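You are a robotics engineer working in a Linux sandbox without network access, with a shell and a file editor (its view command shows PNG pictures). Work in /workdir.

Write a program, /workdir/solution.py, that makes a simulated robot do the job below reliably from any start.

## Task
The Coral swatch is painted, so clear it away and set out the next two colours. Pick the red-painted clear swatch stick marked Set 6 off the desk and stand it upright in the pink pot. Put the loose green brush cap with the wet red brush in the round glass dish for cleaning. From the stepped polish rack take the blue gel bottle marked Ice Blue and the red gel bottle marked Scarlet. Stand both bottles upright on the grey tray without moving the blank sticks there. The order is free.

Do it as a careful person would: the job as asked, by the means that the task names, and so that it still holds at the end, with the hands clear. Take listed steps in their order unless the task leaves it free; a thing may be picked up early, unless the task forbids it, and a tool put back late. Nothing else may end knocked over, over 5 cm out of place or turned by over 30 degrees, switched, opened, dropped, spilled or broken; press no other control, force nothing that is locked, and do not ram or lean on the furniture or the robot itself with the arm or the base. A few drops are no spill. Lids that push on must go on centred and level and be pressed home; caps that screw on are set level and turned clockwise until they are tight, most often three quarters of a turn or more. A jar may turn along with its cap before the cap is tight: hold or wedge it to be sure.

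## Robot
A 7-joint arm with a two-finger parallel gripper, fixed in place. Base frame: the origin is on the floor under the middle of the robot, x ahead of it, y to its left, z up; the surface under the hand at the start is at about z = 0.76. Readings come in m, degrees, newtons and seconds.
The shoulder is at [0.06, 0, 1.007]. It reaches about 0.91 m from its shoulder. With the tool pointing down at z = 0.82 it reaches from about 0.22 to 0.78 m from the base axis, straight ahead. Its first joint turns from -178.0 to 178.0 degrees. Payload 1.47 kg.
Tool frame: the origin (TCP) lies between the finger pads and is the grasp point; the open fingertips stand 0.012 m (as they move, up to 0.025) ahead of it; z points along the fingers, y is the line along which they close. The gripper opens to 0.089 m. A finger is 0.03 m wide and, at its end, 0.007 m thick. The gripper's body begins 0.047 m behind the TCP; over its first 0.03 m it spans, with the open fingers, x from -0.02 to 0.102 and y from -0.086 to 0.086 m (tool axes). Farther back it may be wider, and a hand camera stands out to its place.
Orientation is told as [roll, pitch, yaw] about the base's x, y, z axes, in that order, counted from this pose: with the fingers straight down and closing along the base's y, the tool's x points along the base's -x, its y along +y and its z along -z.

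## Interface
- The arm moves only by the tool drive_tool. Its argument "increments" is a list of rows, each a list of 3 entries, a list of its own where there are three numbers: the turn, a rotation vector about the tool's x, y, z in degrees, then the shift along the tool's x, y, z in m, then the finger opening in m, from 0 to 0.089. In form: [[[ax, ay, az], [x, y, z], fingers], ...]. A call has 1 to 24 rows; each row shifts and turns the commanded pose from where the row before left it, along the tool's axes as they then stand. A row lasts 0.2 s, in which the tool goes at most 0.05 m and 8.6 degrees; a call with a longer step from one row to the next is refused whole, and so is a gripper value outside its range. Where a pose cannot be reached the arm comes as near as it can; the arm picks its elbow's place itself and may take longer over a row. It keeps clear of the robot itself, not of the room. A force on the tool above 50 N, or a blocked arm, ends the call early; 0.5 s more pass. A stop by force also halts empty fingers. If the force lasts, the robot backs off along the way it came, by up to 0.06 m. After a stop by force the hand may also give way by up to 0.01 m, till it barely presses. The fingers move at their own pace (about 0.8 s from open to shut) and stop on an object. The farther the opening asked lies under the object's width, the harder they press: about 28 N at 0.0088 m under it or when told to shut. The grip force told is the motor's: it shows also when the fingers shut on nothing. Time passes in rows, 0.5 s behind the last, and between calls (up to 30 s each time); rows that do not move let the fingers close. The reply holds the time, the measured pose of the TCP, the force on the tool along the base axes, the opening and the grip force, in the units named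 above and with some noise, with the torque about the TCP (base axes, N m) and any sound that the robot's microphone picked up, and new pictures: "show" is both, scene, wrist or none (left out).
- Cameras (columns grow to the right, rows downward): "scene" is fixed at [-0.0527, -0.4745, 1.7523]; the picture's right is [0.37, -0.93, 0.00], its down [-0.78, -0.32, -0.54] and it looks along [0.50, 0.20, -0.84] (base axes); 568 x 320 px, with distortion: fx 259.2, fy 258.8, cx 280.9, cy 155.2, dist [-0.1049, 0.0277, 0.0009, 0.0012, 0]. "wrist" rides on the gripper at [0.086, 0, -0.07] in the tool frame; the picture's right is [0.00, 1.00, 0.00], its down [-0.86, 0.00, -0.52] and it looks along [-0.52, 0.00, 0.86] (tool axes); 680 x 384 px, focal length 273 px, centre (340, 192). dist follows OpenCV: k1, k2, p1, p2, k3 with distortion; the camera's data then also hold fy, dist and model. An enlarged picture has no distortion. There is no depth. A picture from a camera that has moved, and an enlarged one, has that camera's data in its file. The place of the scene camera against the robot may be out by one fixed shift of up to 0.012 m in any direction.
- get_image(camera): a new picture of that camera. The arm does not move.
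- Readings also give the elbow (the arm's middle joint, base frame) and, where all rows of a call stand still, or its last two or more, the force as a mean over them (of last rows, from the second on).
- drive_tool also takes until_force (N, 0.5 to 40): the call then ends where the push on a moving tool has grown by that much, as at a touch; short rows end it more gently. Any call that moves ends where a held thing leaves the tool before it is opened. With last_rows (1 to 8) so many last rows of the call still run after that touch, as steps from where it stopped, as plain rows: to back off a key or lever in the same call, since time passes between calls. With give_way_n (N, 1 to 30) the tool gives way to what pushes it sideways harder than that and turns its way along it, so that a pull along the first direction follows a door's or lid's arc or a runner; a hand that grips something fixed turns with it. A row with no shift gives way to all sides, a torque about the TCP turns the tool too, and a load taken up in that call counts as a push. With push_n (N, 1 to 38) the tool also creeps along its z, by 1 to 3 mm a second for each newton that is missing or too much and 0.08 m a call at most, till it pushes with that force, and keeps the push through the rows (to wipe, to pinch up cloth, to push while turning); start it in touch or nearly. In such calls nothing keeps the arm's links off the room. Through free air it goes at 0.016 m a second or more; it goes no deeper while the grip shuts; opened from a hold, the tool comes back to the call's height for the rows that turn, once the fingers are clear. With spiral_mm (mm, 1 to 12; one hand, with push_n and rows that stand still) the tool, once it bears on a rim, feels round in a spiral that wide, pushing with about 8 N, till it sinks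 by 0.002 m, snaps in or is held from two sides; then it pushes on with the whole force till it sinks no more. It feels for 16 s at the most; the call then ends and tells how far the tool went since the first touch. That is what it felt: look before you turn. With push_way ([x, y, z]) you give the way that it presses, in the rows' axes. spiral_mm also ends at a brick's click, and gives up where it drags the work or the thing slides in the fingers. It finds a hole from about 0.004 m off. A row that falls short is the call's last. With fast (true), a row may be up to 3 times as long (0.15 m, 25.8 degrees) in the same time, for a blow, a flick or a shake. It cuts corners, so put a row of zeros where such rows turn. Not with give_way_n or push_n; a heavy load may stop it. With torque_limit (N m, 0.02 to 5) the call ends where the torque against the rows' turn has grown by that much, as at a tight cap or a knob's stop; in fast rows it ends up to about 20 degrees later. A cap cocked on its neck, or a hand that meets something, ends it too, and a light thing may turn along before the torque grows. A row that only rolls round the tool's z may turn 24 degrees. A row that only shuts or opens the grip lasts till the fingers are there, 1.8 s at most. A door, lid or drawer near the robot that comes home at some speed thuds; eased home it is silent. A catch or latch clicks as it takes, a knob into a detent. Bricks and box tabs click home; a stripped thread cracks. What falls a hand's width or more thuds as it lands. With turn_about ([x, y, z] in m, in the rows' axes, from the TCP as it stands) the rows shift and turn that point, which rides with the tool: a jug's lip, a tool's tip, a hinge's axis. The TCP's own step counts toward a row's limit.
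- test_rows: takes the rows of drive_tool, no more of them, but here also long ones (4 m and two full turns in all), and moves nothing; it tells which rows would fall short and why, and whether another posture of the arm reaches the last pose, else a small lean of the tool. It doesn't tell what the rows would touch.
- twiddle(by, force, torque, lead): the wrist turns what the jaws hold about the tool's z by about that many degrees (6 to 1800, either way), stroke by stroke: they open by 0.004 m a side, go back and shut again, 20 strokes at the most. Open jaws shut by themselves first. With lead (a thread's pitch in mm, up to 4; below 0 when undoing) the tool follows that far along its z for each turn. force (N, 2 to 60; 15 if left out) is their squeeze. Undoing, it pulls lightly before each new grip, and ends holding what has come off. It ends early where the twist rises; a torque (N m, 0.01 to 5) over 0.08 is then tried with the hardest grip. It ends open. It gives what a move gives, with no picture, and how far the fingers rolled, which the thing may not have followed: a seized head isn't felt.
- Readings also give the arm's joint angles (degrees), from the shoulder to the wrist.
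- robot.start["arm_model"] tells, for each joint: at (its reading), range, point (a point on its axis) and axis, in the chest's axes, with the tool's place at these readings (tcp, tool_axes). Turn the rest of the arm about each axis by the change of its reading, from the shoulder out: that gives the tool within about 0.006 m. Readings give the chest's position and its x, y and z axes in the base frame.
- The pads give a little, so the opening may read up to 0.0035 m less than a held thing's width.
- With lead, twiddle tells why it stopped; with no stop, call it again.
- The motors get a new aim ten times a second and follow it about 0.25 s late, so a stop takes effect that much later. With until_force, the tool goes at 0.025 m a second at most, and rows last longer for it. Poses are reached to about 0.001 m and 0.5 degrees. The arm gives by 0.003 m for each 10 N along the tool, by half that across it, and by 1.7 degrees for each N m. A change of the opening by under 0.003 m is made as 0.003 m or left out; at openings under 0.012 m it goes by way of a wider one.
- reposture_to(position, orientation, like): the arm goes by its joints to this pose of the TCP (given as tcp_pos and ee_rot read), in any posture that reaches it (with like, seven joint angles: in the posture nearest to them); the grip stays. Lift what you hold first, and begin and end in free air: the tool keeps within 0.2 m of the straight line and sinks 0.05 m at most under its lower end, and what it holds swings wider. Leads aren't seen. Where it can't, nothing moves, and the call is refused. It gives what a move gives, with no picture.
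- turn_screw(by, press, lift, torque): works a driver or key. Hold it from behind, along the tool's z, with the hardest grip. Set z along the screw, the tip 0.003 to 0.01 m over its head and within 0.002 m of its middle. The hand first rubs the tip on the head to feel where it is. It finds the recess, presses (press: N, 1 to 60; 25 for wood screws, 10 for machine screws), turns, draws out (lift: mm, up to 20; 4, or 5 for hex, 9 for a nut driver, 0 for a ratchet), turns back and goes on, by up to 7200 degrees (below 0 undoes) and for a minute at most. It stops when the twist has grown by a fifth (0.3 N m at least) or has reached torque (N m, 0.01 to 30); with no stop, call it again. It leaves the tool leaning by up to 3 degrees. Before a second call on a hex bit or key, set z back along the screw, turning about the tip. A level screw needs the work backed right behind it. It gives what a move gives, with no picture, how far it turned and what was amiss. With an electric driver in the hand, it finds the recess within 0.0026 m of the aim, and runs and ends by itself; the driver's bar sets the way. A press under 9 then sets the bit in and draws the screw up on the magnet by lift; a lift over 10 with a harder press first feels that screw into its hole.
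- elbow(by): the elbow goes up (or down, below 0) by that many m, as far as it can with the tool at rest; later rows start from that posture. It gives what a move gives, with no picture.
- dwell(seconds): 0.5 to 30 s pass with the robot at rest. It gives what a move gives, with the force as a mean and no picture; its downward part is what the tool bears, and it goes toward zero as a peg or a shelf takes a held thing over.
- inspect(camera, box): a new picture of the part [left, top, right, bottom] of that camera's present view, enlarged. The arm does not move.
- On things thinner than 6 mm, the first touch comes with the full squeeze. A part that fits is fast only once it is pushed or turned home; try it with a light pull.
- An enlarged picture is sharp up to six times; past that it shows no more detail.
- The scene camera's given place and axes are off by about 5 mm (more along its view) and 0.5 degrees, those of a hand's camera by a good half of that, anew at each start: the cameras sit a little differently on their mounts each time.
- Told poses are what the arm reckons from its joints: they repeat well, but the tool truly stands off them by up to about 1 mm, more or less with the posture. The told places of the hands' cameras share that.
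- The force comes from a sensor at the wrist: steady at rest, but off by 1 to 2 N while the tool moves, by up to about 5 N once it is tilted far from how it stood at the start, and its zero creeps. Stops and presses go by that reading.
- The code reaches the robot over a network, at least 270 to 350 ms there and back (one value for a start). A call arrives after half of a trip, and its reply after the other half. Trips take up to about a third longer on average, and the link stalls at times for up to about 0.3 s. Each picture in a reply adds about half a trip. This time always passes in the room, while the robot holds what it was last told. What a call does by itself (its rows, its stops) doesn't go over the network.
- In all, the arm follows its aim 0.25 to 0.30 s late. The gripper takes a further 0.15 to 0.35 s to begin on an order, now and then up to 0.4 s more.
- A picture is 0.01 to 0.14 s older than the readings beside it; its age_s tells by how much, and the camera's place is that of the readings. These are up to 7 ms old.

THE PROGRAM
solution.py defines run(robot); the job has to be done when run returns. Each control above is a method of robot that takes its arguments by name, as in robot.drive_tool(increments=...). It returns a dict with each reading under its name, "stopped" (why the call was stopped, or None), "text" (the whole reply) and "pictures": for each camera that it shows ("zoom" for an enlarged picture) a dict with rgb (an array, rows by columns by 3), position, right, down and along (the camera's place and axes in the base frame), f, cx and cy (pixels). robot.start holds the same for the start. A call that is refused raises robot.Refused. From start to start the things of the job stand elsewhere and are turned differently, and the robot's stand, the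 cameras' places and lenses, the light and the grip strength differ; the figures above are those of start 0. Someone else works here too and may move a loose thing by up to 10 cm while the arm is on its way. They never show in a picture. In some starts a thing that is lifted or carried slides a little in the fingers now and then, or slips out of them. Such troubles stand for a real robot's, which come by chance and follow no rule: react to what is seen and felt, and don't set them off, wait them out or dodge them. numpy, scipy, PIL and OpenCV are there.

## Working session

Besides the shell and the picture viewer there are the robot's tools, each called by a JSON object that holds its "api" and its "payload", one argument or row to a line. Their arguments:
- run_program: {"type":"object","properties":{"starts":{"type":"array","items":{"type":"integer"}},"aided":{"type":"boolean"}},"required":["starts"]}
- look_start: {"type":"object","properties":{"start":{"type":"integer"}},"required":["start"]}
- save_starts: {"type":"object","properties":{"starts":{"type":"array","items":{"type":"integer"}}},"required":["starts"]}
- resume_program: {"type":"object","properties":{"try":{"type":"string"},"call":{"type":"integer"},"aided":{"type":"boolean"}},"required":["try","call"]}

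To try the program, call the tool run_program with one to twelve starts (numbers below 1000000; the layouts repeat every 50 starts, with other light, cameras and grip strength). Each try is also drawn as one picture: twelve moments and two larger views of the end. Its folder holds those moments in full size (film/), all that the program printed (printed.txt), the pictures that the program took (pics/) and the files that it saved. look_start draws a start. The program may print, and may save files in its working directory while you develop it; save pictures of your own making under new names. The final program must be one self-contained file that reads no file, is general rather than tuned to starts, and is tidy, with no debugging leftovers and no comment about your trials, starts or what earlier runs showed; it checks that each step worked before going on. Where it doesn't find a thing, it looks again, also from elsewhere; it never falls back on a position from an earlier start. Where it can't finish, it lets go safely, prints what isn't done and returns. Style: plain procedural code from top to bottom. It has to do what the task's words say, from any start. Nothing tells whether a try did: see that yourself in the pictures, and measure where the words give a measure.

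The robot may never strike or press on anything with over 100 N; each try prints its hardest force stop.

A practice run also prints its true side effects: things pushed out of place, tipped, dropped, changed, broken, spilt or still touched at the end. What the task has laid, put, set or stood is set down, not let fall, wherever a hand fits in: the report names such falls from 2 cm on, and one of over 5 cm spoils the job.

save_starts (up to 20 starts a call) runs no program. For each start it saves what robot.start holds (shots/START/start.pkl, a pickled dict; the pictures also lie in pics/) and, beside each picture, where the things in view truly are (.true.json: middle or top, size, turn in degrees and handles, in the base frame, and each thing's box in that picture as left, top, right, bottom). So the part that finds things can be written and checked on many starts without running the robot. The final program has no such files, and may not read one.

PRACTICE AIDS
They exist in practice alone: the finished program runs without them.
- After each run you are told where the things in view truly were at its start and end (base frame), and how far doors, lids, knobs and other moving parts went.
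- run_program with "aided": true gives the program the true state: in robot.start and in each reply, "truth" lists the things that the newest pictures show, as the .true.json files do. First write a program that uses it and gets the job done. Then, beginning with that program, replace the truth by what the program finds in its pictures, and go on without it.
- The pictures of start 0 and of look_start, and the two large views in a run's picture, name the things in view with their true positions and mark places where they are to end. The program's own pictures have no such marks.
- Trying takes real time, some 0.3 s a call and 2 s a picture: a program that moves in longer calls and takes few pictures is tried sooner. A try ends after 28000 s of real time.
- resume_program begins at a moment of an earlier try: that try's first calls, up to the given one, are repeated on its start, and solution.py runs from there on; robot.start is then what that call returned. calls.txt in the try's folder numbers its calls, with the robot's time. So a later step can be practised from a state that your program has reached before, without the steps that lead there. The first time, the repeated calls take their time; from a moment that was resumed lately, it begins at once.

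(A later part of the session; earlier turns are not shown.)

```bash
cd /workdir; cat src/head.py src/arm.py
```

```text
"""Clear away the painted swatch and its brush cap, and set out two gel bottles on the tray."""
import contextlib
import itertools
from functools import partial

import cv2
import numpy as np
from scipy import ndimage
from scipy.spatial.transform import Rotation

# Lengths are in metres and angles in degrees; heights of things are counted from the desk.
UP = np.array([0.0, 0.0, 1.0])
DESK = 0.76

# The hand, in the tool frame.
DOWN = np.diag([-1.0, 1.0, -1.0])
OPEN = 0.089
TIP = 0.0255
CORNER = np.array([-0.0155, 0.0, TIP])
WIDE_CORNER = np.array([-0.0155, 0.0, 0.0165])
CAMERA = np.array([0.086, 0.0, -0.07])
SIGHT = np.array([-0.517, 0.0, 0.856])
TRAVEL = 0.22
GENTLY = dict(step=0.008, spin=2.0)

# The mast on the robot's stand, and how far the elbow may go toward it.
MAST = np.array([-0.11, 0.17, 0.0])
MAST_BEARING, ELBOW_ROOM = 118, 0.157

# The things of the job.
NAMES = dict(stick="swatch stick", pot="pink pot", cap="brush cap", dish="glass dish", tray="grey tray",
             blue="Ice Blue bottle", red="Scarlet bottle")
GOALS = dict(stick="upright in the pink pot", cap="in the glass dish", blue="on the tray", red="on the tray")
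POT_RADIUS, POT_HEIGHT = 0.033, 0.075
DISH_RADIUS, DISH_HEIGHT = 0.032, 0.031
FLOOR = 0.004
TRAY_SIZE = np.array([0.150, 0.125])
CAP_RADIUS = 0.008
BOTTLES = ("blue", "red")
BOTTLE_HEIGHT, DISC_RADIUS = 0.064, 0.0065
BODY_LENGTH, BODY_WIDTH, BODY_DEPTH = 0.031, 0.0225, 0.016
RIGHTING = (0.044, 0, -30)
STICK_LENGTH, STICK_WIDTH, MARK_TO_FOOT = 0.1, 0.01, 0.0303
MARK = ("    .++                   .+  ",
        "   +##+.       +.        .#+  ",
        "  .#+.    ..   ++.      .##.  ",
        "  .#+    +##..+##+      +#+   ",
        "   .#+  .#+++.+#.      .###+. ",
        "    .#+ ##+++ ++       +#.+#+ ",
        " .. .#+.#+..  ++       #+ +#. ",
        " +++##. ++++..##+.     ####+  ",
        "  .++.  .++.  .+.      .++.   ",
        "                              ")

arm = {}
now = {}
lens = {"shift": np.zeros(3), "gain": np.ones(3, np.float32)}
seen = {}


class Setback(Exception):
    """A step did not work out and has to be begun again."""


class Missing(Setback):
    """A thing was not found although the whole desk was searched anew."""


# ---------------------------------------------------------------- geometry

def turn(vector):
    return cv2.Rodrigues(np.asarray(vector, float))[0]


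def turn_vector(matrix):
    return Rotation.from_matrix(matrix).as_rotvec()


def way(heading):
    angle = np.radians(heading)
    return np.stack([np.cos(angle), np.sin(angle), np.zeros_like(angle)], axis=-1)


def wrapped(angle):
    return (angle + 180) % 360 - 180


def at_height(point, height):
    return np.array([point[0], point[1], DESK + height])


def apart(a, b):
    return np.linalg.norm((a - b)[..., :2], axis=-1)


def attitude(heading, lean):
    """Tool axes with the camera on the heading's side and the fingers leaning toward it."""
    return turn(UP * np.radians(heading)) @ turn([0, -np.radians(lean), 0]) @ np.diag([1.0, -1.0, -1.0])


# ---------------------------------------------------------------- the arm's reach

def outward(point):
    x, y, _ = point - arm["points"][0]
    return float(np.degrees(np.arctan2(y, x)))


def distance_out(point):
    return float(apart(point, arm["points"][0]))


def around_base(bearing, distance, height):
    return at_height(arm["points"][0] + way(bearing) * distance, height)


def forward(joints):
    """The tool's pose, and a point and the axis of each joint."""
    rotation, shift, points, axes = np.eye(3), np.zeros(3), [], []
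    for point, axis, angle in zip(arm["points"], arm["axes"], np.radians(joints - arm["at"])):
        points.append(rotation @ point + shift)
        axes.append(rotation @ axis)
        rotation = rotation @ turn(axis * angle)
        shift = points[-1] - rotation @ point
    return rotation @ arm["tcp"] + shift, rotation @ arm["tool"], np.array(points), np.array(axes)


def jacobian(tcp, points, axes):
    return np.vstack([np.cross(axes, tcp - points).T, 0.3 * axes.T])


def inverse(position, rotation, joints):
    """The joints that reach a pose, searched from the given ones; None if there are none."""
    joints = np.array(joints, float)
    for _ in range(40):
        tcp, tool, points, axes = forward(joints)
        miss = np.r_[position - tcp, 0.3 * turn_vector(rotation @ tool.T)]
        if np.linalg.norm(miss) < 5e-4:
            return joints
        rates = jacobian(tcp, points, axes)
        step = rates.T @ np.linalg.solve(rates @ rates.T + 1e-4 * np.eye(6), miss)
        joints += np.degrees(step * min(1, 0.4 / np.abs(step).max()))
        joints = np.clip(joints, arm["limits"][:, 0] + 2, arm["limits"][:, 1] - 2)
    return None


def distance_to_link(points, start, end):
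    share = np.clip((points - start) @ (end - start) / (np.sum((end - start) ** 2) + 1e-9), 0, 1)
    return np.linalg.norm(points - start - share[:, None] * (end - start), axis=1).min()


def mast_gap(points):
    flat = points[[0, 2, 3, 4]] * [1, 1, 0]
    return min(distance_to_link(MAST[None], start, end) for start, end in zip(flat, flat[1:]))


def passes_mast(start, end):
    """Whether the arm keeps its distance from the mast on the way from one posture to another."""
    gaps = [mast_gap(forward(joints)[2]) for joints in np.linspace(start, end, 21)]
    return min(gaps) > min(0.095, gaps[0], gaps[-1]) - 0.003


def strain(joints):
    """How awkward a posture is; infinite near a joint's limit, the robot itself or the desk."""
    tcp, tool, points, axes = forward(joints)
    hand = np.array([[0, 0, -0.26], [0, 0, -0.18], [0, 0, -0.1], [0.06, 0, -0.07], [0, 0, 0]])
    hand = np.vstack([points[5], tcp + hand @ tool.T])
    gap = min(distance_to_link(hand, points[0] - UP * 0.27, points[0]), distance_to_link(hand, points[0], points[2]))
    margin = np.minimum(joints - arm["limits"][:, 0], arm["limits"][:, 1] - joints).min()
    toward_mast = (points[2] - points[0]) @ way(MAST_BEARING)
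    if gap < 0.15 or margin < 6 or points[3][2] < DESK + 0.2 or toward_mast > ELBOW_ROOM:
        return np.inf
    agility = np.linalg.svd(jacobian(tcp, points, axes), compute_uv=False)[-1]
    wants = ((3, 25, margin), (1000, 0.22, gap), (1500, 0.1, mast_gap(points)), (600, 0.2, points[5][2] - DESK),
             (2500, 0.025, agility), (abs(np.sin(np.radians(joints[4]))), 25, abs(joints[5])))
    return 0.3 * abs(joints[2]) + 0.1 * abs(joints[4]) + sum(cost * max(0, want - has) for cost, want, has in wants)


def easiest_posture(position, rotation):
    """The least strain with which a pose is reached from above, and the joints at the travel height over it."""
    best = (np.inf, None)
    for swivel, (fifth, last) in itertools.product((0, -20, 20, -45, 45, -70, 70),
                                                   ((0, 0), (0, 140), (0, -140), (60, -120), (-60, 120))):
        low = inverse(position, rotation, [outward(position) + swivel, 15, -swivel, 120, fifth, 50, last])
        high = None if low is None else inverse(lifted(position), rotation, low)
        if high is not None and abs(high[4]) < (110 if high[5] > 5 else 20):
            best = min(best, (max(strain(low), strain(high)), high), key=lambda option: option[0])
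        if best[0] < 5:
            break
    return best


def lifted(position):
    return at_height(position, max(position[2] - DESK, TRAVEL))


def hand_points(position, rotation, opening):
    """Points on the outside of the fingers, the gripper's body and the wrist."""
    points = []
    for z in np.linspace(TIP, -0.065, 8):
        half = opening / 2 + np.interp(z, (-0.06, -0.045, -0.022, -0.012), (0.05, 0.026, 0.014, 0.009))
        points += [(x, y, z) for x in (-0.016, 0, 0.016) for y in np.linspace(-half, half, 7)]
    points += itertools.product((0.04, 0.07, 0.102), np.linspace(-0.05, 0.05, 5), (-0.047, -0.077))
    points += [way(angle) * 0.047 + UP * z for angle in range(0, 360, 30) for z in np.arange(-0.27, -0.07, 0.02)]
    return position + np.array(points) @ rotation.T


def clearance(points, clutter):
    """How far some points stay from the things that stand and from the clutter, given as rows of x, y and top."""
    gaps = [0.05]
    standing = [("pot", POT_RADIUS, POT_HEIGHT + 0.03), ("dish", DISH_RADIUS, DISH_HEIGHT + 0.012)]
    for name, radius, height in standing + [(name, BODY_WIDTH / 2, BOTTLE_HEIGHT) for name in BOTTLES]:
        if name in seen and seen[name]["look"] == name:
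            gaps.append(np.maximum(apart(points, seen[name]["place"]) - radius, points[:, 2] - DESK - height).min())
    close = clutter[apart(clutter, points.mean(axis=0)) < 0.25]
    if len(close):
        gaps.append(np.maximum(apart(points[:, None], close), points[:, None, 2] - close[:, 2]).min())
    return min(gaps)


# ---------------------------------------------------------------- moving

def note(reply):
    """Keep a reply's readings."""
    now.update(tcp=np.array(reply["tcp_pos"]), joints=np.array(reply["joint angles"]), width=reply["width"],
               tool=Rotation.from_euler("xyz", reply["ee_rot"], degrees=True).as_matrix() @ DOWN,
               squeeze=reply["finger_force"], stopped=reply["stopped"])


def stay_here():
    """Count further moves from where the tool really is."""
    now.update(position=now["tcp"], rotation=now["tool"])


def begin(robot):
    model, chest = robot.start["arm_model"], np.array(robot.start["chest position"])
    arm.update(at=np.array(model["at"]), limits=np.array(model["range"]), points=model["point"] + chest,
               axes=model["axis"] / np.linalg.norm(model["axis"], axis=1)[:, None],
               tcp=model["tcp"] + chest, tool=np.array(model["tool_axes"]).T)
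    now.update(robot=robot, opening=OPEN, origin=None, lost=False, surveys=0, handled=set(), homes={}, blocked=[])
    note(robot.start)
    stay_here()


def follow(poses, step=0.04, spin=7.0, touch=None):
    """Move through poses in rows of at most step and spin. With touch, a force, tell whether something was met."""
    rows, ends, length = [], [], 0
    position, rotation = now["position"], now["rotation"]
    for goal, goal_rotation in poses:
        vector = turn_vector(rotation.T @ goal_rotation)
        count = int(np.ceil(max(0.5, np.linalg.norm(goal - position) / step, np.degrees(np.linalg.norm(vector)) / spin)))
        shift = (goal - position) / count
        length += np.linalg.norm(goal - position)
        for _ in range(count):
            rows.append([np.degrees(vector / count).tolist(), (rotation.T @ shift).tolist(), now["opening"]])
            position, rotation = position + shift, rotation @ turn(vector / count)
            ends.append((position, rotation))
    options = {"until_force": touch} if touch else {}
    for first in range(0, len(rows), 24):
        note(now["robot"].drive_tool(increments=rows[first:first + 24], **options))
        now["position"], now["rotation"] = ends[min(first + 24, len(rows)) - 1]
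        short = (np.linalg.norm(now["tcp"] - now["position"]) > 0.006 + 0.01 * length
                 or np.linalg.norm(turn_vector(now["tool"].T @ now["rotation"])) > 0.05)
        if now["stopped"] or short:
            stay_here()
            now["lost"] = "left the tool" in (now["stopped"] or "")
            if touch and now["stopped"] and not now["lost"]:
                return True
            raise Setback(now["stopped"] or "the arm fell short")
    if length > 0.08:
        # Rows count along the tool's axes, so a small error of its orientation adds up over a long way.
        now["position"] = now["tcp"]
    return False


def glide(position, rotation=None, **options):
    return follow([(position, now["rotation"] if rotation is None else rotation)], **options)


def grip(opening):
    now["opening"] = opening
    for rows in (1, 2):
        note(now["robot"].drive_tool(increments=[[[0, 0, 0], [0, 0, 0], opening]] * rows))
        if now["stopped"]:
            stay_here()


def rise():
    if now["position"][2] < DESK + TRAVEL - 0.005:
        glide(lifted(now["position"]))


def reposture(joints):
    """Swing the arm into a posture; False if the robot refuses."""
    position, rotation, _, _ = forward(joints)
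    angles = Rotation.from_matrix(rotation @ DOWN).as_euler("xyz", degrees=True)
    try:
        note(now["robot"].reposture_to(position=position.tolist(), orientation=angles.tolist(), like=joints.tolist()))
    except now["robot"].Refused:
        return False
    if now["stopped"]:
        stay_here()
        raise Setback(now["stopped"])
    note(now["robot"].drive_tool(increments=[[[0, 0, 0], [0, 0, 0], now["opening"]]]))
    stay_here()
    return True


def swing_over(position, rotation, opening):
    """Take the empty hand to the travel height over a pose, if need be by way of a plain posture."""
    joints = easiest_posture(position, rotation)[1]
    if joints is None:
        raise Setback("a place is out of reach")
    rise()
    if not (passes_mast(now["joints"], joints) and reposture(joints)):
        bearings = (outward(position) + outward(now["position"])) / 2, outward(now["position"]), outward(position), 0
        for distance, bearing in itertools.product((0.48, 0.6), bearings):
            plain = easiest_posture(around_base(bearing, distance, 0.28), attitude(bearing, 0))[1]
            if (passes_mast(now["joints"], plain) and passes_mast(plain, joints)
                    and reposture(plain) and reposture(joints)):
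                break
        else:
            raise Setback("the arm found no way")
    if opening != now["opening"]:
        grip(opening)


def raise_elbow():
    note(now["robot"].elbow(by=0.3))


def heading_and_lean(rotation):
    heading = np.degrees(np.arctan2(rotation[0, 1], -rotation[1, 1]))
    return heading, np.degrees(np.arctan2(rotation[:, 2] @ way(heading), -rotation[2, 2]))


def carry(position, rotation, height, span, upright, **pace):
    """Take what is held round the base to a point above a pose, at a height and within a span of distances.

    With upright, the fingers point down while the hand turns, which keeps the elbow in place."""
    (heading, lean), (last_heading, last_lean) = heading_and_lean(now["rotation"]), heading_and_lean(rotation)
    start = now["position"]
    first = np.array([outward(start), np.clip(distance_out(start), *span), heading - outward(start), lean])
    last = np.array([outward(position), np.clip(distance_out(position), *span), last_heading - outward(position), last_lean])
    if upright:
        first[3] = last[3] = 0
    follow([(at_height(start, max(height, start[2] - DESK)), now["rotation"]),
            (around_base(*first[:2], height), attitude(heading, first[3]))], **pace)
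    first[2] = wrapped(first[2] + now["joints"][6]) - now["joints"][6]
    last[2] = wrapped(last[2])
    stops = [(around_base(bearing, distance, height), attitude(bearing + twist, lean))
             for bearing, distance, twist, lean in np.linspace(first, last, 5)[1:]]
    for stage in (stops[:2], stops[2:], [(at_height(position, height), rotation)]):
        if abs(now["joints"][1] * np.sin(np.radians(now["joints"][2]))) > 10:
            raise_elbow()
        follow(stage, **pace)
```

```bash
cd /workdir; cat src/vision.py
```

```text
# ---------------------------------------------------------------- pictures

def prepare(raw):
    """A picture with its corrected camera place and the colour channels that the things show in."""
    picture = {key: np.array(raw[key], float) for key in ("right", "down", "along", "f", "cx", "cy")}
    picture["position"] = raw["position"] + lens["shift"] @ [picture[key] for key in ("right", "down", "along")]
    picture["colours"] = raw["rgb"].astype(np.float32) * lens["gain"]
    red, green, blue = cv2.split(picture["colours"])
    level = (red + green + blue) / 3 + 20
    tint = cv2.GaussianBlur(np.minimum(red + blue - 2 * green, 2 * (blue - green)) / level, (0, 0), 1.5)
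    picture["light"] = np.log(level)
    picture["ink"] = np.clip(np.minimum(red - green, 4 * (blue - green)) / level, 0, 0.6)
    picture["pink"] = np.clip(np.minimum(red + blue - 2 * green, 2 * (red - blue)) / level, 0, 0.15)
    picture["violet"] = np.clip(np.minimum(tint, 0.22 - tint), 0.01, 0.05)
    picture["green"] = np.clip((green - np.maximum(red, blue)) / level, 0, 0.1)
    picture["red"] = np.clip((red - np.maximum(green, blue) - 2 * np.abs(green - blue)) / level - 0.3, 0, 1)
    over_green = np.where(raw["rgb"][..., 2] > 240, level, 2 * (blue - green))  # not told where blue is overexposed
    picture["blue"] = np.clip(np.minimum(green - red, over_green) / level - 0.08, 0, 0.3) * 4
    picture["warmth"] = red - blue
    return picture


def project(picture, points):
    offset = points - picture["position"]
    scale = picture["f"] / np.maximum(offset @ picture["along"], 1e-3)
    return np.stack([picture["cx"] + scale * (offset @ picture["right"]),
                     picture["cy"] + scale * (offset @ picture["down"])], axis=-1)


def sight_line(picture, column, row, heights):
    """The points at the given heights that a pixel may show."""
    ray = (picture["along"] * picture["f"] + picture["right"] * (column - picture["cx"])
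           + picture["down"] * (row - picture["cy"]))
    return picture["position"] + np.multiply.outer((DESK + heights - picture["position"][2]) / ray[2], ray)


def sample(picture, channel, points):
    """A channel's values at an array of points; NaN outside the picture."""
    pixels = (project(picture, points) - 0.5).astype(np.float32)
    return cv2.remap(picture[channel], pixels, None, cv2.INTER_LINEAR, borderValue=np.nan)


def plane(centre, reach, step, height):
    ticks = np.arange(-round(reach / step), round(reach / step) + 1) * step
    x, y = np.meshgrid(centre[0] + ticks, centre[1] + ticks)
    return np.stack([x, y, np.full_like(x, DESK + height)], axis=-1)


def top_view(picture, channel, grid):
    """A channel as seen from straight above; "ridge" is what is lighter than its close surroundings."""
    step = grid[0, 1, 0] - grid[0, 0, 0]
    corners = itertools.product((-step / 4, step / 4), (-step / 4, step / 4), (0,))
    view = np.mean([sample(picture, "light" if channel == "ridge" else channel, grid + c) for c in corners], axis=0)
    if channel == "ridge":
        view = np.clip(view - cv2.GaussianBlur(view, (0, 0), 0.002 / step), -0.15, 0.15)
    return np.nan_to_num(view)


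def climb(score, guess, steps, rounds=4):
    """The best parameters near a guess, searched on ever finer grids."""
    moves = np.array(list(itertools.product((0, -1, 1, -2, 2), repeat=len(steps)))) * steps
    for _ in range(rounds):
        scores = score(guess + moves)
        guess, moves = guess + moves[np.argmax(scores)], moves * 0.4
    return float(scores.max()), guess


def likeness(values, shape, faint):
    """Correlation of rows of values with a shape; contrast under `faint` counts less."""
    shape = (shape - shape.mean()) / shape.std()
    return values @ shape / len(shape) / np.sqrt(values.var(axis=-1) + faint ** 2)


def calibrate(raws):
    """Take the colour cast from the grey desk, and the camera's place on its mount from the open fingers."""
    colours = np.concatenate([raw["rgb"].reshape(-1, 3) for raw in raws]).astype(np.float32)
    greys = colours[(np.ptp(colours, axis=1) < 0.25 * colours.max(axis=1)) & (colours.max(axis=1) < 230)]
    lens["gain"] = greys.mean() / greys.mean(axis=0)

    picture = prepare(raws[0])
    picture["light"] = np.max([prepare(raw)["light"] for raw in raws], axis=0)
    right = np.array([0.0, 1.0, 0.0])
    axes = np.array([right, np.cross(SIGHT, right), SIGHT])
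    picture.update(position=CAMERA, right=axes[0], down=axes[1], along=axes[2])
    edges = (((15.5, 7.4, 9), (15.5, 7.4, -5), (0, 1, 0)), ((15.5, 3, 10.2), (15.5, 6.5, 10.2), (0, 0, 1)),
             ((12, 0, 10.4), (-12, 0, 10.4), (0, -0.7, 0.7)), ((-14, 0, 6), (-14, 0, -12), (0, -1, 0)))
    outline = np.concatenate([np.linspace(a, b, 10) for a, b, _ in edges]) / 1000 + right * now["width"] / 2
    normals = np.repeat([normal for _, _, normal in edges], 10, axis=0) / 1000
    outline, normals = np.r_[outline, outline * [1, -1, 1]], np.r_[normals, normals * [1, -1, 1]]

    def score(shifts):
        points = outline - shifts[:, None]
        steps = [sample(picture, "light", points + normals * d) - sample(picture, "light", points - normals * d)
                 for d in (0.4, 1.2)]
        return np.nan_to_num(np.clip(steps, -1, 1)).mean(axis=(0, 2))

    shifts = np.array(list(itertools.product(np.linspace(-0.012, 0.012, 25), repeat=3)))
    fit, shift = climb(score, shifts[np.argmax(score(shifts))], [0.0005] * 3)
    if fit > 0.4:
        lens["shift"] = axes @ shift


# ---------------------------------------------------------------- finding the things

def mark_shape(x, y):
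    cells = np.array([[" .+#".index(cell) for cell in line] for line in MARK], float)
    return ndimage.map_coordinates(cells, [4.5 - y * 1000, 14.5 + x * 1000], order=1, mode="grid-constant")


def soft(distance):
    """1 inside an outline and 0 outside it, from the distance to it."""
    return np.clip(0.5 - distance / 0.001, 0, 1)


def box(x, y, length, width):
    return soft(np.maximum(np.abs(x) - length / 2, np.abs(y) - width / 2))


def rim_look(radius, height, proof, *more):
    shapes = [("ridge", 0.02, lambda x, y: soft(np.abs(np.hypot(x, y) - radius + 0.0016) - 0.0016)), *more]
    return dict(height=height, size=radius + 0.005, headings=range(1), proof=proof, shapes=shapes,
                window=lambda x, y: np.abs(np.hypot(x, y) - radius + 0.0016) < 0.005)


def disc_look(colour):
    return dict(height=0.085, size=0.01, headings=range(1), proof=0.5, window=lambda x, y: np.abs(np.hypot(x, y) - 0.006) < 0.0025,
                shapes=[(colour, 0.15, lambda x, y: soft(np.hypot(x, y) - DISC_RADIUS))])


def body_look(colour):
    return dict(height=0.015, size=0.025, headings=range(0, 180, 10), proof=0.55, window=lambda x, y: box(x, y, 0.044, 0.036),
                shapes=[(colour, 0.15, lambda x, y: box(x, y, BODY_LENGTH, BODY_WIDTH))])


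# How each thing looks from above, with x along its heading: the height, size and window of that view, the headings
# that differ, the score that is proof, and its shape in each channel with the contrast that counts as faint.
LOOKS = {
    "stick": dict(height=0.001, size=0.025, headings=range(0, 360, 10), proof=0.8, window=lambda x, y: box(x, y, 0.044, 0.022),
                  shapes=[("ink", 0.03, mark_shape)]),
    "pot": rim_look(POT_RADIUS, POT_HEIGHT, 0.33, ("pink", 0.02, lambda x, y: soft(np.hypot(x, y) - POT_RADIUS))),
    "dish": rim_look(DISH_RADIUS, DISH_HEIGHT, 0.52),
    "cap": dict(height=CAP_RADIUS, size=0.05, headings=range(0, 360, 10), proof=0.6, window=lambda x, y: box(x - 0.012, y, 0.074, 0.03),
                shapes=[("green", 0.01, lambda x, y: box(x, y, 0.035, 0.016)),
                        ("red", 0.03, lambda x, y: box(x - 0.0305, y, 0.026, 0.005))]),
    "tray": dict(height=FLOOR, size=0.11, headings=range(0, 180, 10), proof=0.62, window=lambda x, y: box(x, y, *(TRAY_SIZE + 0.03)),
                 shapes=[("violet", 0.005, lambda x, y: box(x, y, *TRAY_SIZE))]),
    "blue": disc_look("blue"),
    "red": disc_look("red"),
    "fallen blue": body_look("blue"),
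    "fallen red": body_look("red"),
}


def peaks(response, count):
    """The indices of a map's highest local maxima."""
    rows, columns = np.nonzero(response == cv2.dilate(response, np.ones((9, 9))))
    best = np.argsort(-response[rows, columns])[:count]
    return list(zip(rows[best], columns[best]))


def find_flat(picture, name, near, reach):
    """The best match for a thing's look within reach of a point: its score, place and heading."""
    look = LOOKS[name]
    step = max(look["size"] / 60, 0.0008, 1.1 * (picture["position"][2] - DESK) / picture["f"])
    grid = plane(near, reach + look["size"] + 0.01, step, near[2] - DESK)
    views = [top_view(picture, channel, grid) for channel, _, _ in look["shapes"]]
    allowed = apart(grid, near) <= reach
    local = plane((0, 0), look["size"], step, 0)
    around = (len(local),) * 2
    spreads = [np.sqrt(cv2.blur(view ** 2, around) - cv2.blur(view, around) ** 2 + faint ** 2)
               for view, (_, faint, _) in zip(views, look["shapes"])]

    guesses, turnable = [], len(look["headings"]) > 1
    for side, heading in itertools.product((1, -1) if name == "stick" else (1,), look["headings"]):
        x, y = local @ way(heading), side * local @ way(heading + 90)
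        window = look["window"](x, y) > 0.5
        kernels = [(shape(x, y) - shape(x, y)[window].mean()) * window for _, _, shape in look["shapes"]]
        response = np.min([cv2.filter2D(view, -1, kernel / np.linalg.norm(kernel)) / spread
                           for view, kernel, spread in zip(views, kernels, spreads)], axis=0)
        response = np.where(allowed, response, np.float32(-np.inf))
        best = [np.unravel_index(response.argmax(), response.shape)] if turnable else peaks(response, 5)
        guesses += [(response[index], side, [*grid[index][:2], heading]) for index in best]

    x, y = local[look["window"](local[..., 0], local[..., 1]) > 0.5][:, :2].T

    def score(poses, side):
        cos, sin, _ = way(poses[:, 2:]).transpose(2, 0, 1)
        columns = ((poses[:, :1] + cos * x - sin * y * side - grid[0, 0, 0]) / step).astype(np.float32)
        rows = ((poses[:, 1:2] + sin * x + cos * y * side - grid[0, 0, 1]) / step).astype(np.float32)
        return np.min([likeness(cv2.remap(view, columns, rows, cv2.INTER_LINEAR), shape(x, y), faint)
                       for view, (_, faint, shape) in zip(views, look["shapes"])], axis=0)

    steps = [step / 2, step / 2, look["headings"].step / 4 if turnable else 0]
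    fits = [climb(lambda poses: score(poses, side), np.array(pose), steps, 3)
            for _, side, pose in sorted(guesses, reverse=True)[:5]]
    fit, pose = max(fits, key=lambda found: found[0])
    return dict(look=name, score=fit, place=np.array([*pose[:2], near[2]]), heading=pose[2])


def fit_disc(picture, colour, guess):
    """The middle of the colour disc on a bottle's cap in space; its size in the picture gives its distance."""
    radii = np.repeat(np.linspace(-0.0009, 0.0009, 7), 48) + DISC_RADIUS
    circles = way(np.tile(np.arange(0, 360, 7.5), 7)) * radii[:, None]
    edge = np.tanh((radii - DISC_RADIUS) / 0.0003) * (1 if colour == "blue" else -1)
    axes = np.array([picture["right"], picture["down"], guess - picture["position"]])

    def score(moves):
        values = np.nan_to_num(sample(picture, "warmth", (guess + moves @ axes)[:, None] + circles))
        return likeness(values, edge, 5)

    fit, move = climb(score, np.zeros(3), [0.0003, 0.0003, 0.06], 6)
    return fit, guess + move @ axes


def toward_cap(pictures, place, axis):
    """The heading from a lying bottle's body to its cap, whose two straight sides show at one end only."""
    x, y = np.meshgrid(np.linspace(0.019, 0.045, 27), np.linspace(-0.011, 0.011, 45))

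    def sides(picture, heading):
        points = place + x[..., None] * way(heading) + y[..., None] * way(heading + 90)
        light = np.nan_to_num(sample(picture, "light", points))
        steps = np.abs(np.median(light[2:] - light[:-2], axis=1))
        return min(steps[3:11].max(), steps[-11:-3].max())

    headings = [axis + end + off for end in (0, 180) for off in range(-9, 10, 3)]
    return max(headings, key=lambda heading: sum(sides(picture, heading) for picture in pictures))


def free_spots(picture, tray):
    """Points on the tray's floor, each with its distance from the rim and from all that lies there."""
    step = 0.0005
    grid = plane(tray["place"], LOOKS["tray"]["size"], step, FLOOR)
    light = np.clip(top_view(picture, "light", grid) * 45, 0, 255).astype(np.uint8)
    detail = cv2.GaussianBlur(light.astype(np.float32), (0, 0), 1) - cv2.medianBlur(light, 13)
    _, labels, stats, _ = cv2.connectedComponentsWithStats((np.abs(detail) > 3).astype(np.uint8))
    lines = (labels > 0) & (stats[:, 2:4].max(axis=1) * step > 0.005)[labels]
    offset = grid - tray["place"]
    floor = box(offset @ way(tray["heading"]), offset @ way(tray["heading"] + 90), *(TRAY_SIZE - 0.006)) > 0.5
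    return grid[floor], ndimage.distance_transform_edt(floor & ~lines)[floor] * step


def find_stick_in_pot(picture, pot):
    """The best match for the marking of a stick that stands on the pot's floor and leans on its rim."""
    x, y = (axis.ravel() for axis in np.meshgrid(np.arange(-0.017, 0.0171, 0.0008), np.arange(-0.0044, 0.0045, 0.0008)))

    def frames(poses):
        heading, lean, aside = poses[:, :1], np.radians(poses[:, 1:2]), poses[:, 2:]
        ahead, across = way(heading[:, 0]), way(heading[:, 0] + 90)
        up = ahead * np.sin(lean) + UP * np.cos(lean)
        on_rim = pot + across * aside + ahead * np.sqrt(0.0285 ** 2 - (np.minimum(np.abs(aside), 0.02) + 0.005) ** 2)
        return on_rim - up * (POT_HEIGHT - FLOOR) / np.cos(lean), up, across

    def score(poses, side):
        foot, up, across = (vector[:, None] for vector in frames(poses))
        points = foot + up * (MARK_TO_FOOT - x[:, None]) + across * side * y[:, None]
        return likeness(np.nan_to_num(sample(picture, "ink", points)), mark_shape(x, y), 0.03)

    poses = np.array(list(itertools.product(range(0, 360, 4), range(2, 40, 2), np.linspace(-0.016, 0.016, 9))), float)
    fit, pose = max((climb(lambda moved: score(moved, side), guess, [1.5, 0.7, 0.001])
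                     for side in (1, -1) for guess in poses[np.argsort(-score(poses, side))[:4]]), key=lambda f: f[0])
    foot, up, _ = frames(pose[None])
    return dict(score=fit, heading=pose[0], lean=pose[1], foot=foot[0], up=up[0])


def silhouettes(picture):
    """1 where a picture shows something coloured or light on the dark desk, 0 on the desk and NaN near the fingers."""
    colours = cv2.GaussianBlur(picture["colours"], (0, 0), 0.8)
    peak = colours.max(axis=2)
    desk = cv2.medianBlur(np.clip(peak, 0, 255).astype(np.uint8), 51).astype(np.float32)
    broad = cv2.morphologyEx(peak, cv2.MORPH_OPEN, np.ones((4, 4)))
    mask = ((np.ptp(colours, axis=2) > 0.14 * (peak + 25)) | (broad > 1.35 * desk + 12)).astype(np.float32)
    for operation, size in ((cv2.MORPH_OPEN, 2), (cv2.MORPH_CLOSE, 7), (cv2.MORPH_DILATE, 3)):
        mask = cv2.morphologyEx(mask, operation, np.ones((size, size)))
    rows, columns = np.indices(mask.shape)
    mask[(rows > 235) & (np.abs(columns - picture["cx"]) > 80)] = np.nan
    return mask


def find_clutter(pictures):
    """Rows of x, y and top for what stands or lies on the desk: the space that every picture shows as filled."""
    masks = [dict(picture, solid=silhouettes(picture)) for picture in pictures]
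    grid = plane(around_base(0, 0.45, 0), 0.75, 0.004, 0)
    tops = np.zeros(grid.shape[:2])
    for height, top in ((0.004, 0.015), (0.02, 0.03), (0.033, 0.045), (0.06, 0.075)):
        views = np.array([sample(mask, "solid", grid + UP * height) for mask in masks])
        tops[((views > 0.5).sum(axis=0) >= 3) & ~(views <= 0.5).any(axis=0)] = top
    tops = ndimage.maximum_filter(tops, 3)
    labels, _ = ndimage.label(tops > 0)
    beyond_desk = np.isin(labels, labels[grid[..., 0] < 0.15])
    return (grid + UP * tops[..., None])[(tops > 0) & ~beyond_desk]
```

```bash
cd /workdir; sed -n 1,330p src/job.py
```

```text
# ---------------------------------------------------------------- looking

def snapshot():
    """A raw picture from the hand's camera, taken once the arm is at rest."""
    for _ in range(4):
        raw = now["robot"].get_image(camera="wrist")["pictures"]["wrist"]
        if np.linalg.norm(raw["position"] - now["tcp"] - now["tool"] @ CAMERA) < 0.0025:
            break
        note(now["robot"].dwell(seconds=0.5))
    return raw


def take_picture():
    now["picture"] = prepare(snapshot())
    return now["picture"]


def enlarge(point, radius):
    """An enlarged picture of what lies within a radius of a point in the newest picture."""
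    picture = now["picture"]
    size = np.array(picture["light"].shape[::-1])
    part = size * np.clip(2 * radius * picture["f"] / np.linalg.norm(point - picture["position"]) / size[1], 1 / 6, 0.9)
    corner = np.clip(project(picture, point) - part / 2, 0, size - part)
    reply = now["robot"].inspect(camera="wrist", box=np.r_[corner, corner + part].astype(int).tolist())
    now["close-up"] = prepare(reply["pictures"]["zoom"])
    return now["close-up"]


def survey():
    """Picture the whole desk from above, each time from somewhat different places."""
    offset = (0, -8, 8)[now["surveys"] % 3]
    now["surveys"] += 1
    stands = [(-50, 0.4, 10), (-20, 0.38, 15), (10, 0.38, 15), (40, 0.38, 15), (20, 0.6, 45), (-10, 0.6, 45)]
    stands += [(bearing, 0.52, 31) for bearing in (15, -15, -40, -62)]
    raws = []
    for bearing, distance, lean in stands:
        with contextlib.suppress(Setback):
            swing_over(around_base(bearing + offset, distance, 0.3), attitude(bearing + offset, lean), OPEN)
        raws.append(snapshot())
    calibrate(raws)
    now["overview"] = [prepare(raw) for raw in raws]
    now["clutter"] = find_clutter(now["overview"])


def look_at(point, lean, twist=0, distance=0.27):
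    """Aim the hand's camera at a point, as near to the given lean of the fingers as the arm allows."""
    for extra in (0, 12, -12, 24, -24):
        rotation = attitude(outward(point) + twist, lean + extra)
        position = point - rotation @ (CAMERA + SIGHT * distance)
        if easiest_posture(position, rotation)[0] < 90:
            break
    swing_over(position, rotation, OPEN)
    glide(position, rotation)


def recognise(name, near, reach, strictness=1.0):
    """Find a look near a point from where the hand is, and keep its place if an enlarged picture bears it out."""
    look = LOOKS[name]
    found = find_flat(take_picture(), name, near, reach)
    if found["score"] < 0.5 * look["proof"]:
        return None
    picture = enlarge(found["place"], 0.055 if "fallen" in name else max(look["size"] + 0.012, 0.03))
    found = find_flat(picture, name, found["place"], 0.024 if name in BOTTLES else 0.008)
    if name in BOTTLES:
        fit, top = fit_disc(picture, name, found["place"])
        if fit < 0.7 or not -0.015 < top[2] - DESK - BOTTLE_HEIGHT < 0.08:
            return None
        found = dict(find_flat(picture, name, top, 0.001), place=top)
    if found["score"] < strictness * look["proof"]:
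        return None
    seen[name.split()[-1]] = found
    return found


def look_for(looks, near):
    """Look down at a point for any of some looks; a second view from aside moves the glare."""
    lean = np.interp(distance_out(near), (0.18, 0.44, 0.6, 0.7), (-5, 31, 31, 55 if looks[0] in BOTTLES else 31))
    for twist, less in ((0, 0), (25, 15)):
        look_at(at_height(near, LOOKS[looks[0]]["height"]), lean - less, twist)
        if any(recognise(look, at_height(near, LOOKS[look]["height"]), 0.15) for look in looks):
            return True
    return False


def likely_places(look):
    """The two places, well apart, where the survey shows the best matches."""
    guesses = [find_flat(picture, look, sight_line(picture, picture["cx"], 150, LOOKS[look]["height"]), 0.34)
               for picture in now["overview"]]
    places = []
    for guess in sorted(guesses, key=lambda found: -found["score"]):
        place = guess["place"]
        if place[0] > 0.15 and distance_out(place) < 0.95 and all(apart(place, other) > 0.1 for other in places):
            places.append(place)
    return places[:2]


def locate(name):
    """Find a thing where it was last seen, else at its likeliest places in the survey, else in a new survey."""
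    looks = [name] + (["fallen " + name] if name in BOTTLES and name in now["handled"] else [])
    if name in seen and look_for(looks, seen.pop(name)["place"]):
        return seen[name]
    for fresh in (False, True):
        if fresh or not now["surveys"]:
            survey()
        if any(look_for(looks, place) for look in looks for place in likely_places(look)):
            return seen[name]
    raise Missing(f"the {NAMES[name]} is nowhere to be seen")


def confirm(name, play):
    """Look at a thing once more just before the hand gets there; a second view from higher up moves the glare."""
    before, position = seen[name], now["position"]
    found = recognise(name, before["place"], 0.12, 0.85)
    if not found:
        glide(position + UP * 0.04, **GENTLY)
        found = recognise(name, before["place"], 0.12, 0.85)
        if not found:
            raise Setback(f"the {NAMES[name]} is no longer in sight")
    if apart(found["place"], before["place"]) > play or abs(wrapped(found["heading"] - before["heading"])) > 12:
        raise Setback(f"the {NAMES[name]} has been moved")
    if now["position"] is not position:
        glide(position, **GENTLY)
    return found


def triangulate(name):
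    """Find how high a fallen bottle lies and where its cap points, from two views side by side."""
    start, look, pictures, lines = now["position"], "fallen " + name, [], []
    for aside in (-0.05, 0.05):
        glide(start + now["rotation"][:, 1] * aside)
        found = recognise(look, seen[name]["place"], 0.03, 0.85)
        if not found:
            raise Setback(f"the {NAMES[name]} is no longer in sight")
        pictures.append(now["close-up"])
        lines.append(sight_line(pictures[-1], *project(pictures[-1], found["place"]), np.arange(0.008, 0.1, 0.001)))
    # The sight lines meet on the body's upper side, some 4 mm over its axis.
    place = np.mean(lines, axis=0)[max(0, np.argmin(apart(*lines)) - 4)]
    axis = max((find_flat(picture, look, place, 0.006) for picture in pictures), key=lambda fit: fit["score"])["heading"]
    seen[name].update(place=place, heading=toward_cap(pictures, place, axis))
    return seen[name]


def clutter_but(places, radius):
    """The clutter without the thing that is to be picked, and without the pot and the dish, which are known better."""
    keep = apart(now["clutter"][:, None], np.atleast_2d(places)).min(axis=1) > radius
    for name in ("pot", "dish"):
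        if name in seen:
            keep &= apart(now["clutter"], seen[name]["place"]) > 0.05
    return now["clutter"][keep]


# ---------------------------------------------------------------- holding

def holding():
    return now["width"] > now["opening"] + 0.004


def check_hold():
    if not holding():
        raise Setback("it is not in the fingers")


def take_hold(name, opening):
    grip(opening)
    now.update(origin=(now["position"], now["rotation"]), lost=False)
    now["handled"].add(name)
    check_hold()


def as_when_taken(picture):
    """A picture as if the hand still stood where it took what it holds."""
    position, rotation = now["origin"]
    back = rotation @ now["tool"].T
    axes = {key: back @ picture[key] for key in ("right", "down", "along")}
    return dict(picture, position=position + back @ (picture["position"] - now["tcp"]), **axes)


def set_down(depth, force):
    """Lower the hand until it is stopped twice at the same height."""
    bottom = now["position"] - UP * depth
    while glide(bottom, step=0.002, touch=force):
        height = now["position"][2]
        if glide(now["position"] - UP * 0.004, step=0.001, touch=force) and now["position"][2] > height - 0.002:
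            return True
        if now["position"][2] <= bottom[2]:
            break
    return False


def release(opening, back):
    grip(opening)
    now.update(origin=None, lost=False)
    glide(now["position"] + back, step=0.01)
    rise()


def recover(name):
    """After a setback, put back what may still be held and get the hand clear."""
    if now["origin"] is not None and (now["lost"] or not (name == "stick" or holding())):
        now["origin"], seen[name]["place"][:2] = None, now["position"][:2]
    if now["origin"] is not None:
        position, rotation = now["origin"]
        upright = seen[name]["look"] not in BOTTLES
        with contextlib.suppress(Setback):
            if apart(position, now["position"]) > 0.02:
                carry(position, rotation, max(0.17, now["position"][2] - DESK), (0.46, 0.56), upright, **GENTLY)
            glide(position + UP * 0.03, rotation, **GENTLY)
        with contextlib.suppress(Setback):
            set_down(now["position"][2] - DESK, 1.5)
    with contextlib.suppress(Setback):
        release(min(now["width"] + 0.012, OPEN), UP * 0.03)


# ---------------------------------------------------------------- the swatch stick

def pinch_pose(stick, reach, lean, twist=0):
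    """The pose that sets the fingertips' lower corners on the desk, a reach from the stick's foot."""
    rotation = attitude(stick["heading"] + twist, lean)
    corner = at_height(stick["place"] + way(stick["heading"]) * (MARK_TO_FOOT - reach), 0)
    return corner - rotation @ CORNER, rotation


def is_free(position, rotation, opening, clutter, gap=0.008):
    return (clearance(hand_points(position, rotation, opening), clutter) > gap
            and easiest_posture(position, rotation)[0] < 110)


def pinch_lean(stick, gap=0.008):
    """A lean of the fingers that holds the stick well enough to carry it; None if there is no room for one."""
    clutter = clutter_but(stick["place"], 0.03)
    return next((lean for lean in (52, 45) if is_free(*pinch_pose(stick, 0.066, lean), 0.024, clutter, gap)), None)


def pinch(reach, lean, twist=0):
    """Take the thin stick by its edges with the fingertips on the desk; a hard squeeze would press it out of them."""
    position, rotation = pinch_pose(seen["stick"], reach, lean, twist)
    swing_over(position, rotation, 0.024)
    glide(position + UP * 0.03, rotation)
    position, rotation = pinch_pose(confirm("stick", 0.008), reach, lean, twist)
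    if glide(position + UP * 0.006, rotation, step=0.004, touch=4) or not glide(position - UP * 0.008, step=0.002, touch=2):
        raise Setback("the fingers did not meet the desk where it should be")
    touched = now["position"]
    now.update(origin=(touched, rotation), pinched=(touched, rotation), lost=False)
    opening = STICK_WIDTH - 0.0002
    for _ in range(8):
        glide(touched - UP * 0.0015)
        grip(opening)
        glide(touched + UP * 0.001)
        if 0.5 < now["squeeze"] < 4.5:
            break
        if now["squeeze"] < 0.5 and now["width"] < STICK_WIDTH - 0.001:
            raise Setback("the fingers shut on nothing")
        opening += 0.0002 if now["squeeze"] > 0.5 else -0.0003
    return touched


def find_stick():
    """Locate the stick. A pinch can tip it onto its long edge, where its marking does not show from above;
    a stroke of the fingertips across that place lays it flat again."""
    if "pinched" in now:
        position, rotation = now.pop("pinched")
        if look_for(["stick"], seen["stick"]["place"]):
            return seen["stick"]
        swing_over(position, rotation, 0.02)
        glide(position + UP * 0.03, rotation)
        if not glide(position + UP * 0.006, step=0.004, touch=2):
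            glide(now["position"] + rotation[:, 1] * 0.018, step=0.003, touch=2)
    return locate("stick")


def foot_in_hand(picture):
    """The held stick's foot in the tool frame."""
    found, left_behind = (find_flat(view, "stick", seen["stick"]["place"], 0.012) for view in (as_when_taken(picture), picture))
    if found["score"] < max(0.55, left_behind["score"]):
        raise Setback("the stick is not in the fingers as it was taken")
    position, rotation = now["origin"]
    return (found["place"] + way(found["heading"]) * MARK_TO_FOOT - position) @ rotation


def slide_stick(stick):
    """Draw the stick just over the desk to where it can be pinched, by the shortest way that is free."""
    middle = stick["place"] - way(stick["heading"]) * (STICK_LENGTH / 2 - MARK_TO_FOOT)
    clutter = clutter_but(stick["place"], 0.03)
    moves = itertools.product((0, 0.04, 0.08, 0.12), (0, 0.05, -0.05, 0.1, -0.1), range(-180, 181, 20), (0.045, 0.03, 0.065))
    for x, y, angle, reach in sorted(moves, key=lambda m: np.hypot(m[0], m[1]) + abs(m[2]) / 900 + 3 * abs(m[3] - 0.045)):
        path = [dict(place=middle + np.array([x, y, 0]) * share + way(stick["heading"] + angle * share) * (STICK_LENGTH / 2 - MARK_TO_FOOT),
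                     heading=stick["heading"] + angle * share) for share in np.linspace(0, 1, 7)]
        swept = np.concatenate([s["place"] + np.outer(np.linspace(-0.07, 0.03, 11), way(s["heading"])) for s in path])
        if clearance(swept[11:], clutter) < min(0.012, clearance(swept[:11], clutter)) or not pinch_lean(path[-1], 0.02):
            continue
        for lean, twist in ((25, 0), (25, 180), (15, 0), (15, 180)):
            poses = [pinch_pose(s, reach, lean, twist) for s in path]
            if all(clearance(hand_points(*pose, 0.024), clutter) > 0.004 for pose in poses) and can_follow(poses):
                offset = pinch(reach, lean, twist) - poses[0][0]
                follow([(position + offset + UP * 0.004, rotation) for position, rotation in poses], step=0.006, spin=3)
                glide(now["position"] - UP * 0.003)
                seen["stick"] = path[-1]
                release(0.024, UP * 0.02)
                return
    raise Setback("there is no room to take it")


def can_follow(poses):
    joints = easiest_posture(*poses[0])[1]
    for pose in poses:
        joints = None if joints is None else inverse(*pose, joints)
        if joints is None or strain(joints) > 110:
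            return False
    return True


def stand_in_pot(foot, slant):
    """Stand the held stick on the pot's floor close to the wall, so that it comes to rest nearly upright.

    foot is its foot in the tool frame, slant its angle to the fingers."""
    for again in range(4):
        pot = seen["pot"]["place"]
        away = way(outward(pot))
        rotation = attitude(outward(pot), 5 - slant)
        position = at_height(pot, FLOOR) - away * 0.0165 - rotation @ foot
        above = position + away * 0.005 + UP * (POT_HEIGHT + 0.025)
        if again:
            glide(above, rotation, **GENTLY)
        else:
            carry(above, rotation, above[2] - DESK, (0.46, 0.6), True, **GENTLY)
        moved = apart(confirm("pot", 0.13)["place"], pot)
        if moved < 0.008 and np.linalg.norm(foot_in_hand(now["picture"]) - foot) < 0.004:
            break
        foot = foot_in_hand(now["picture"])
    else:
```

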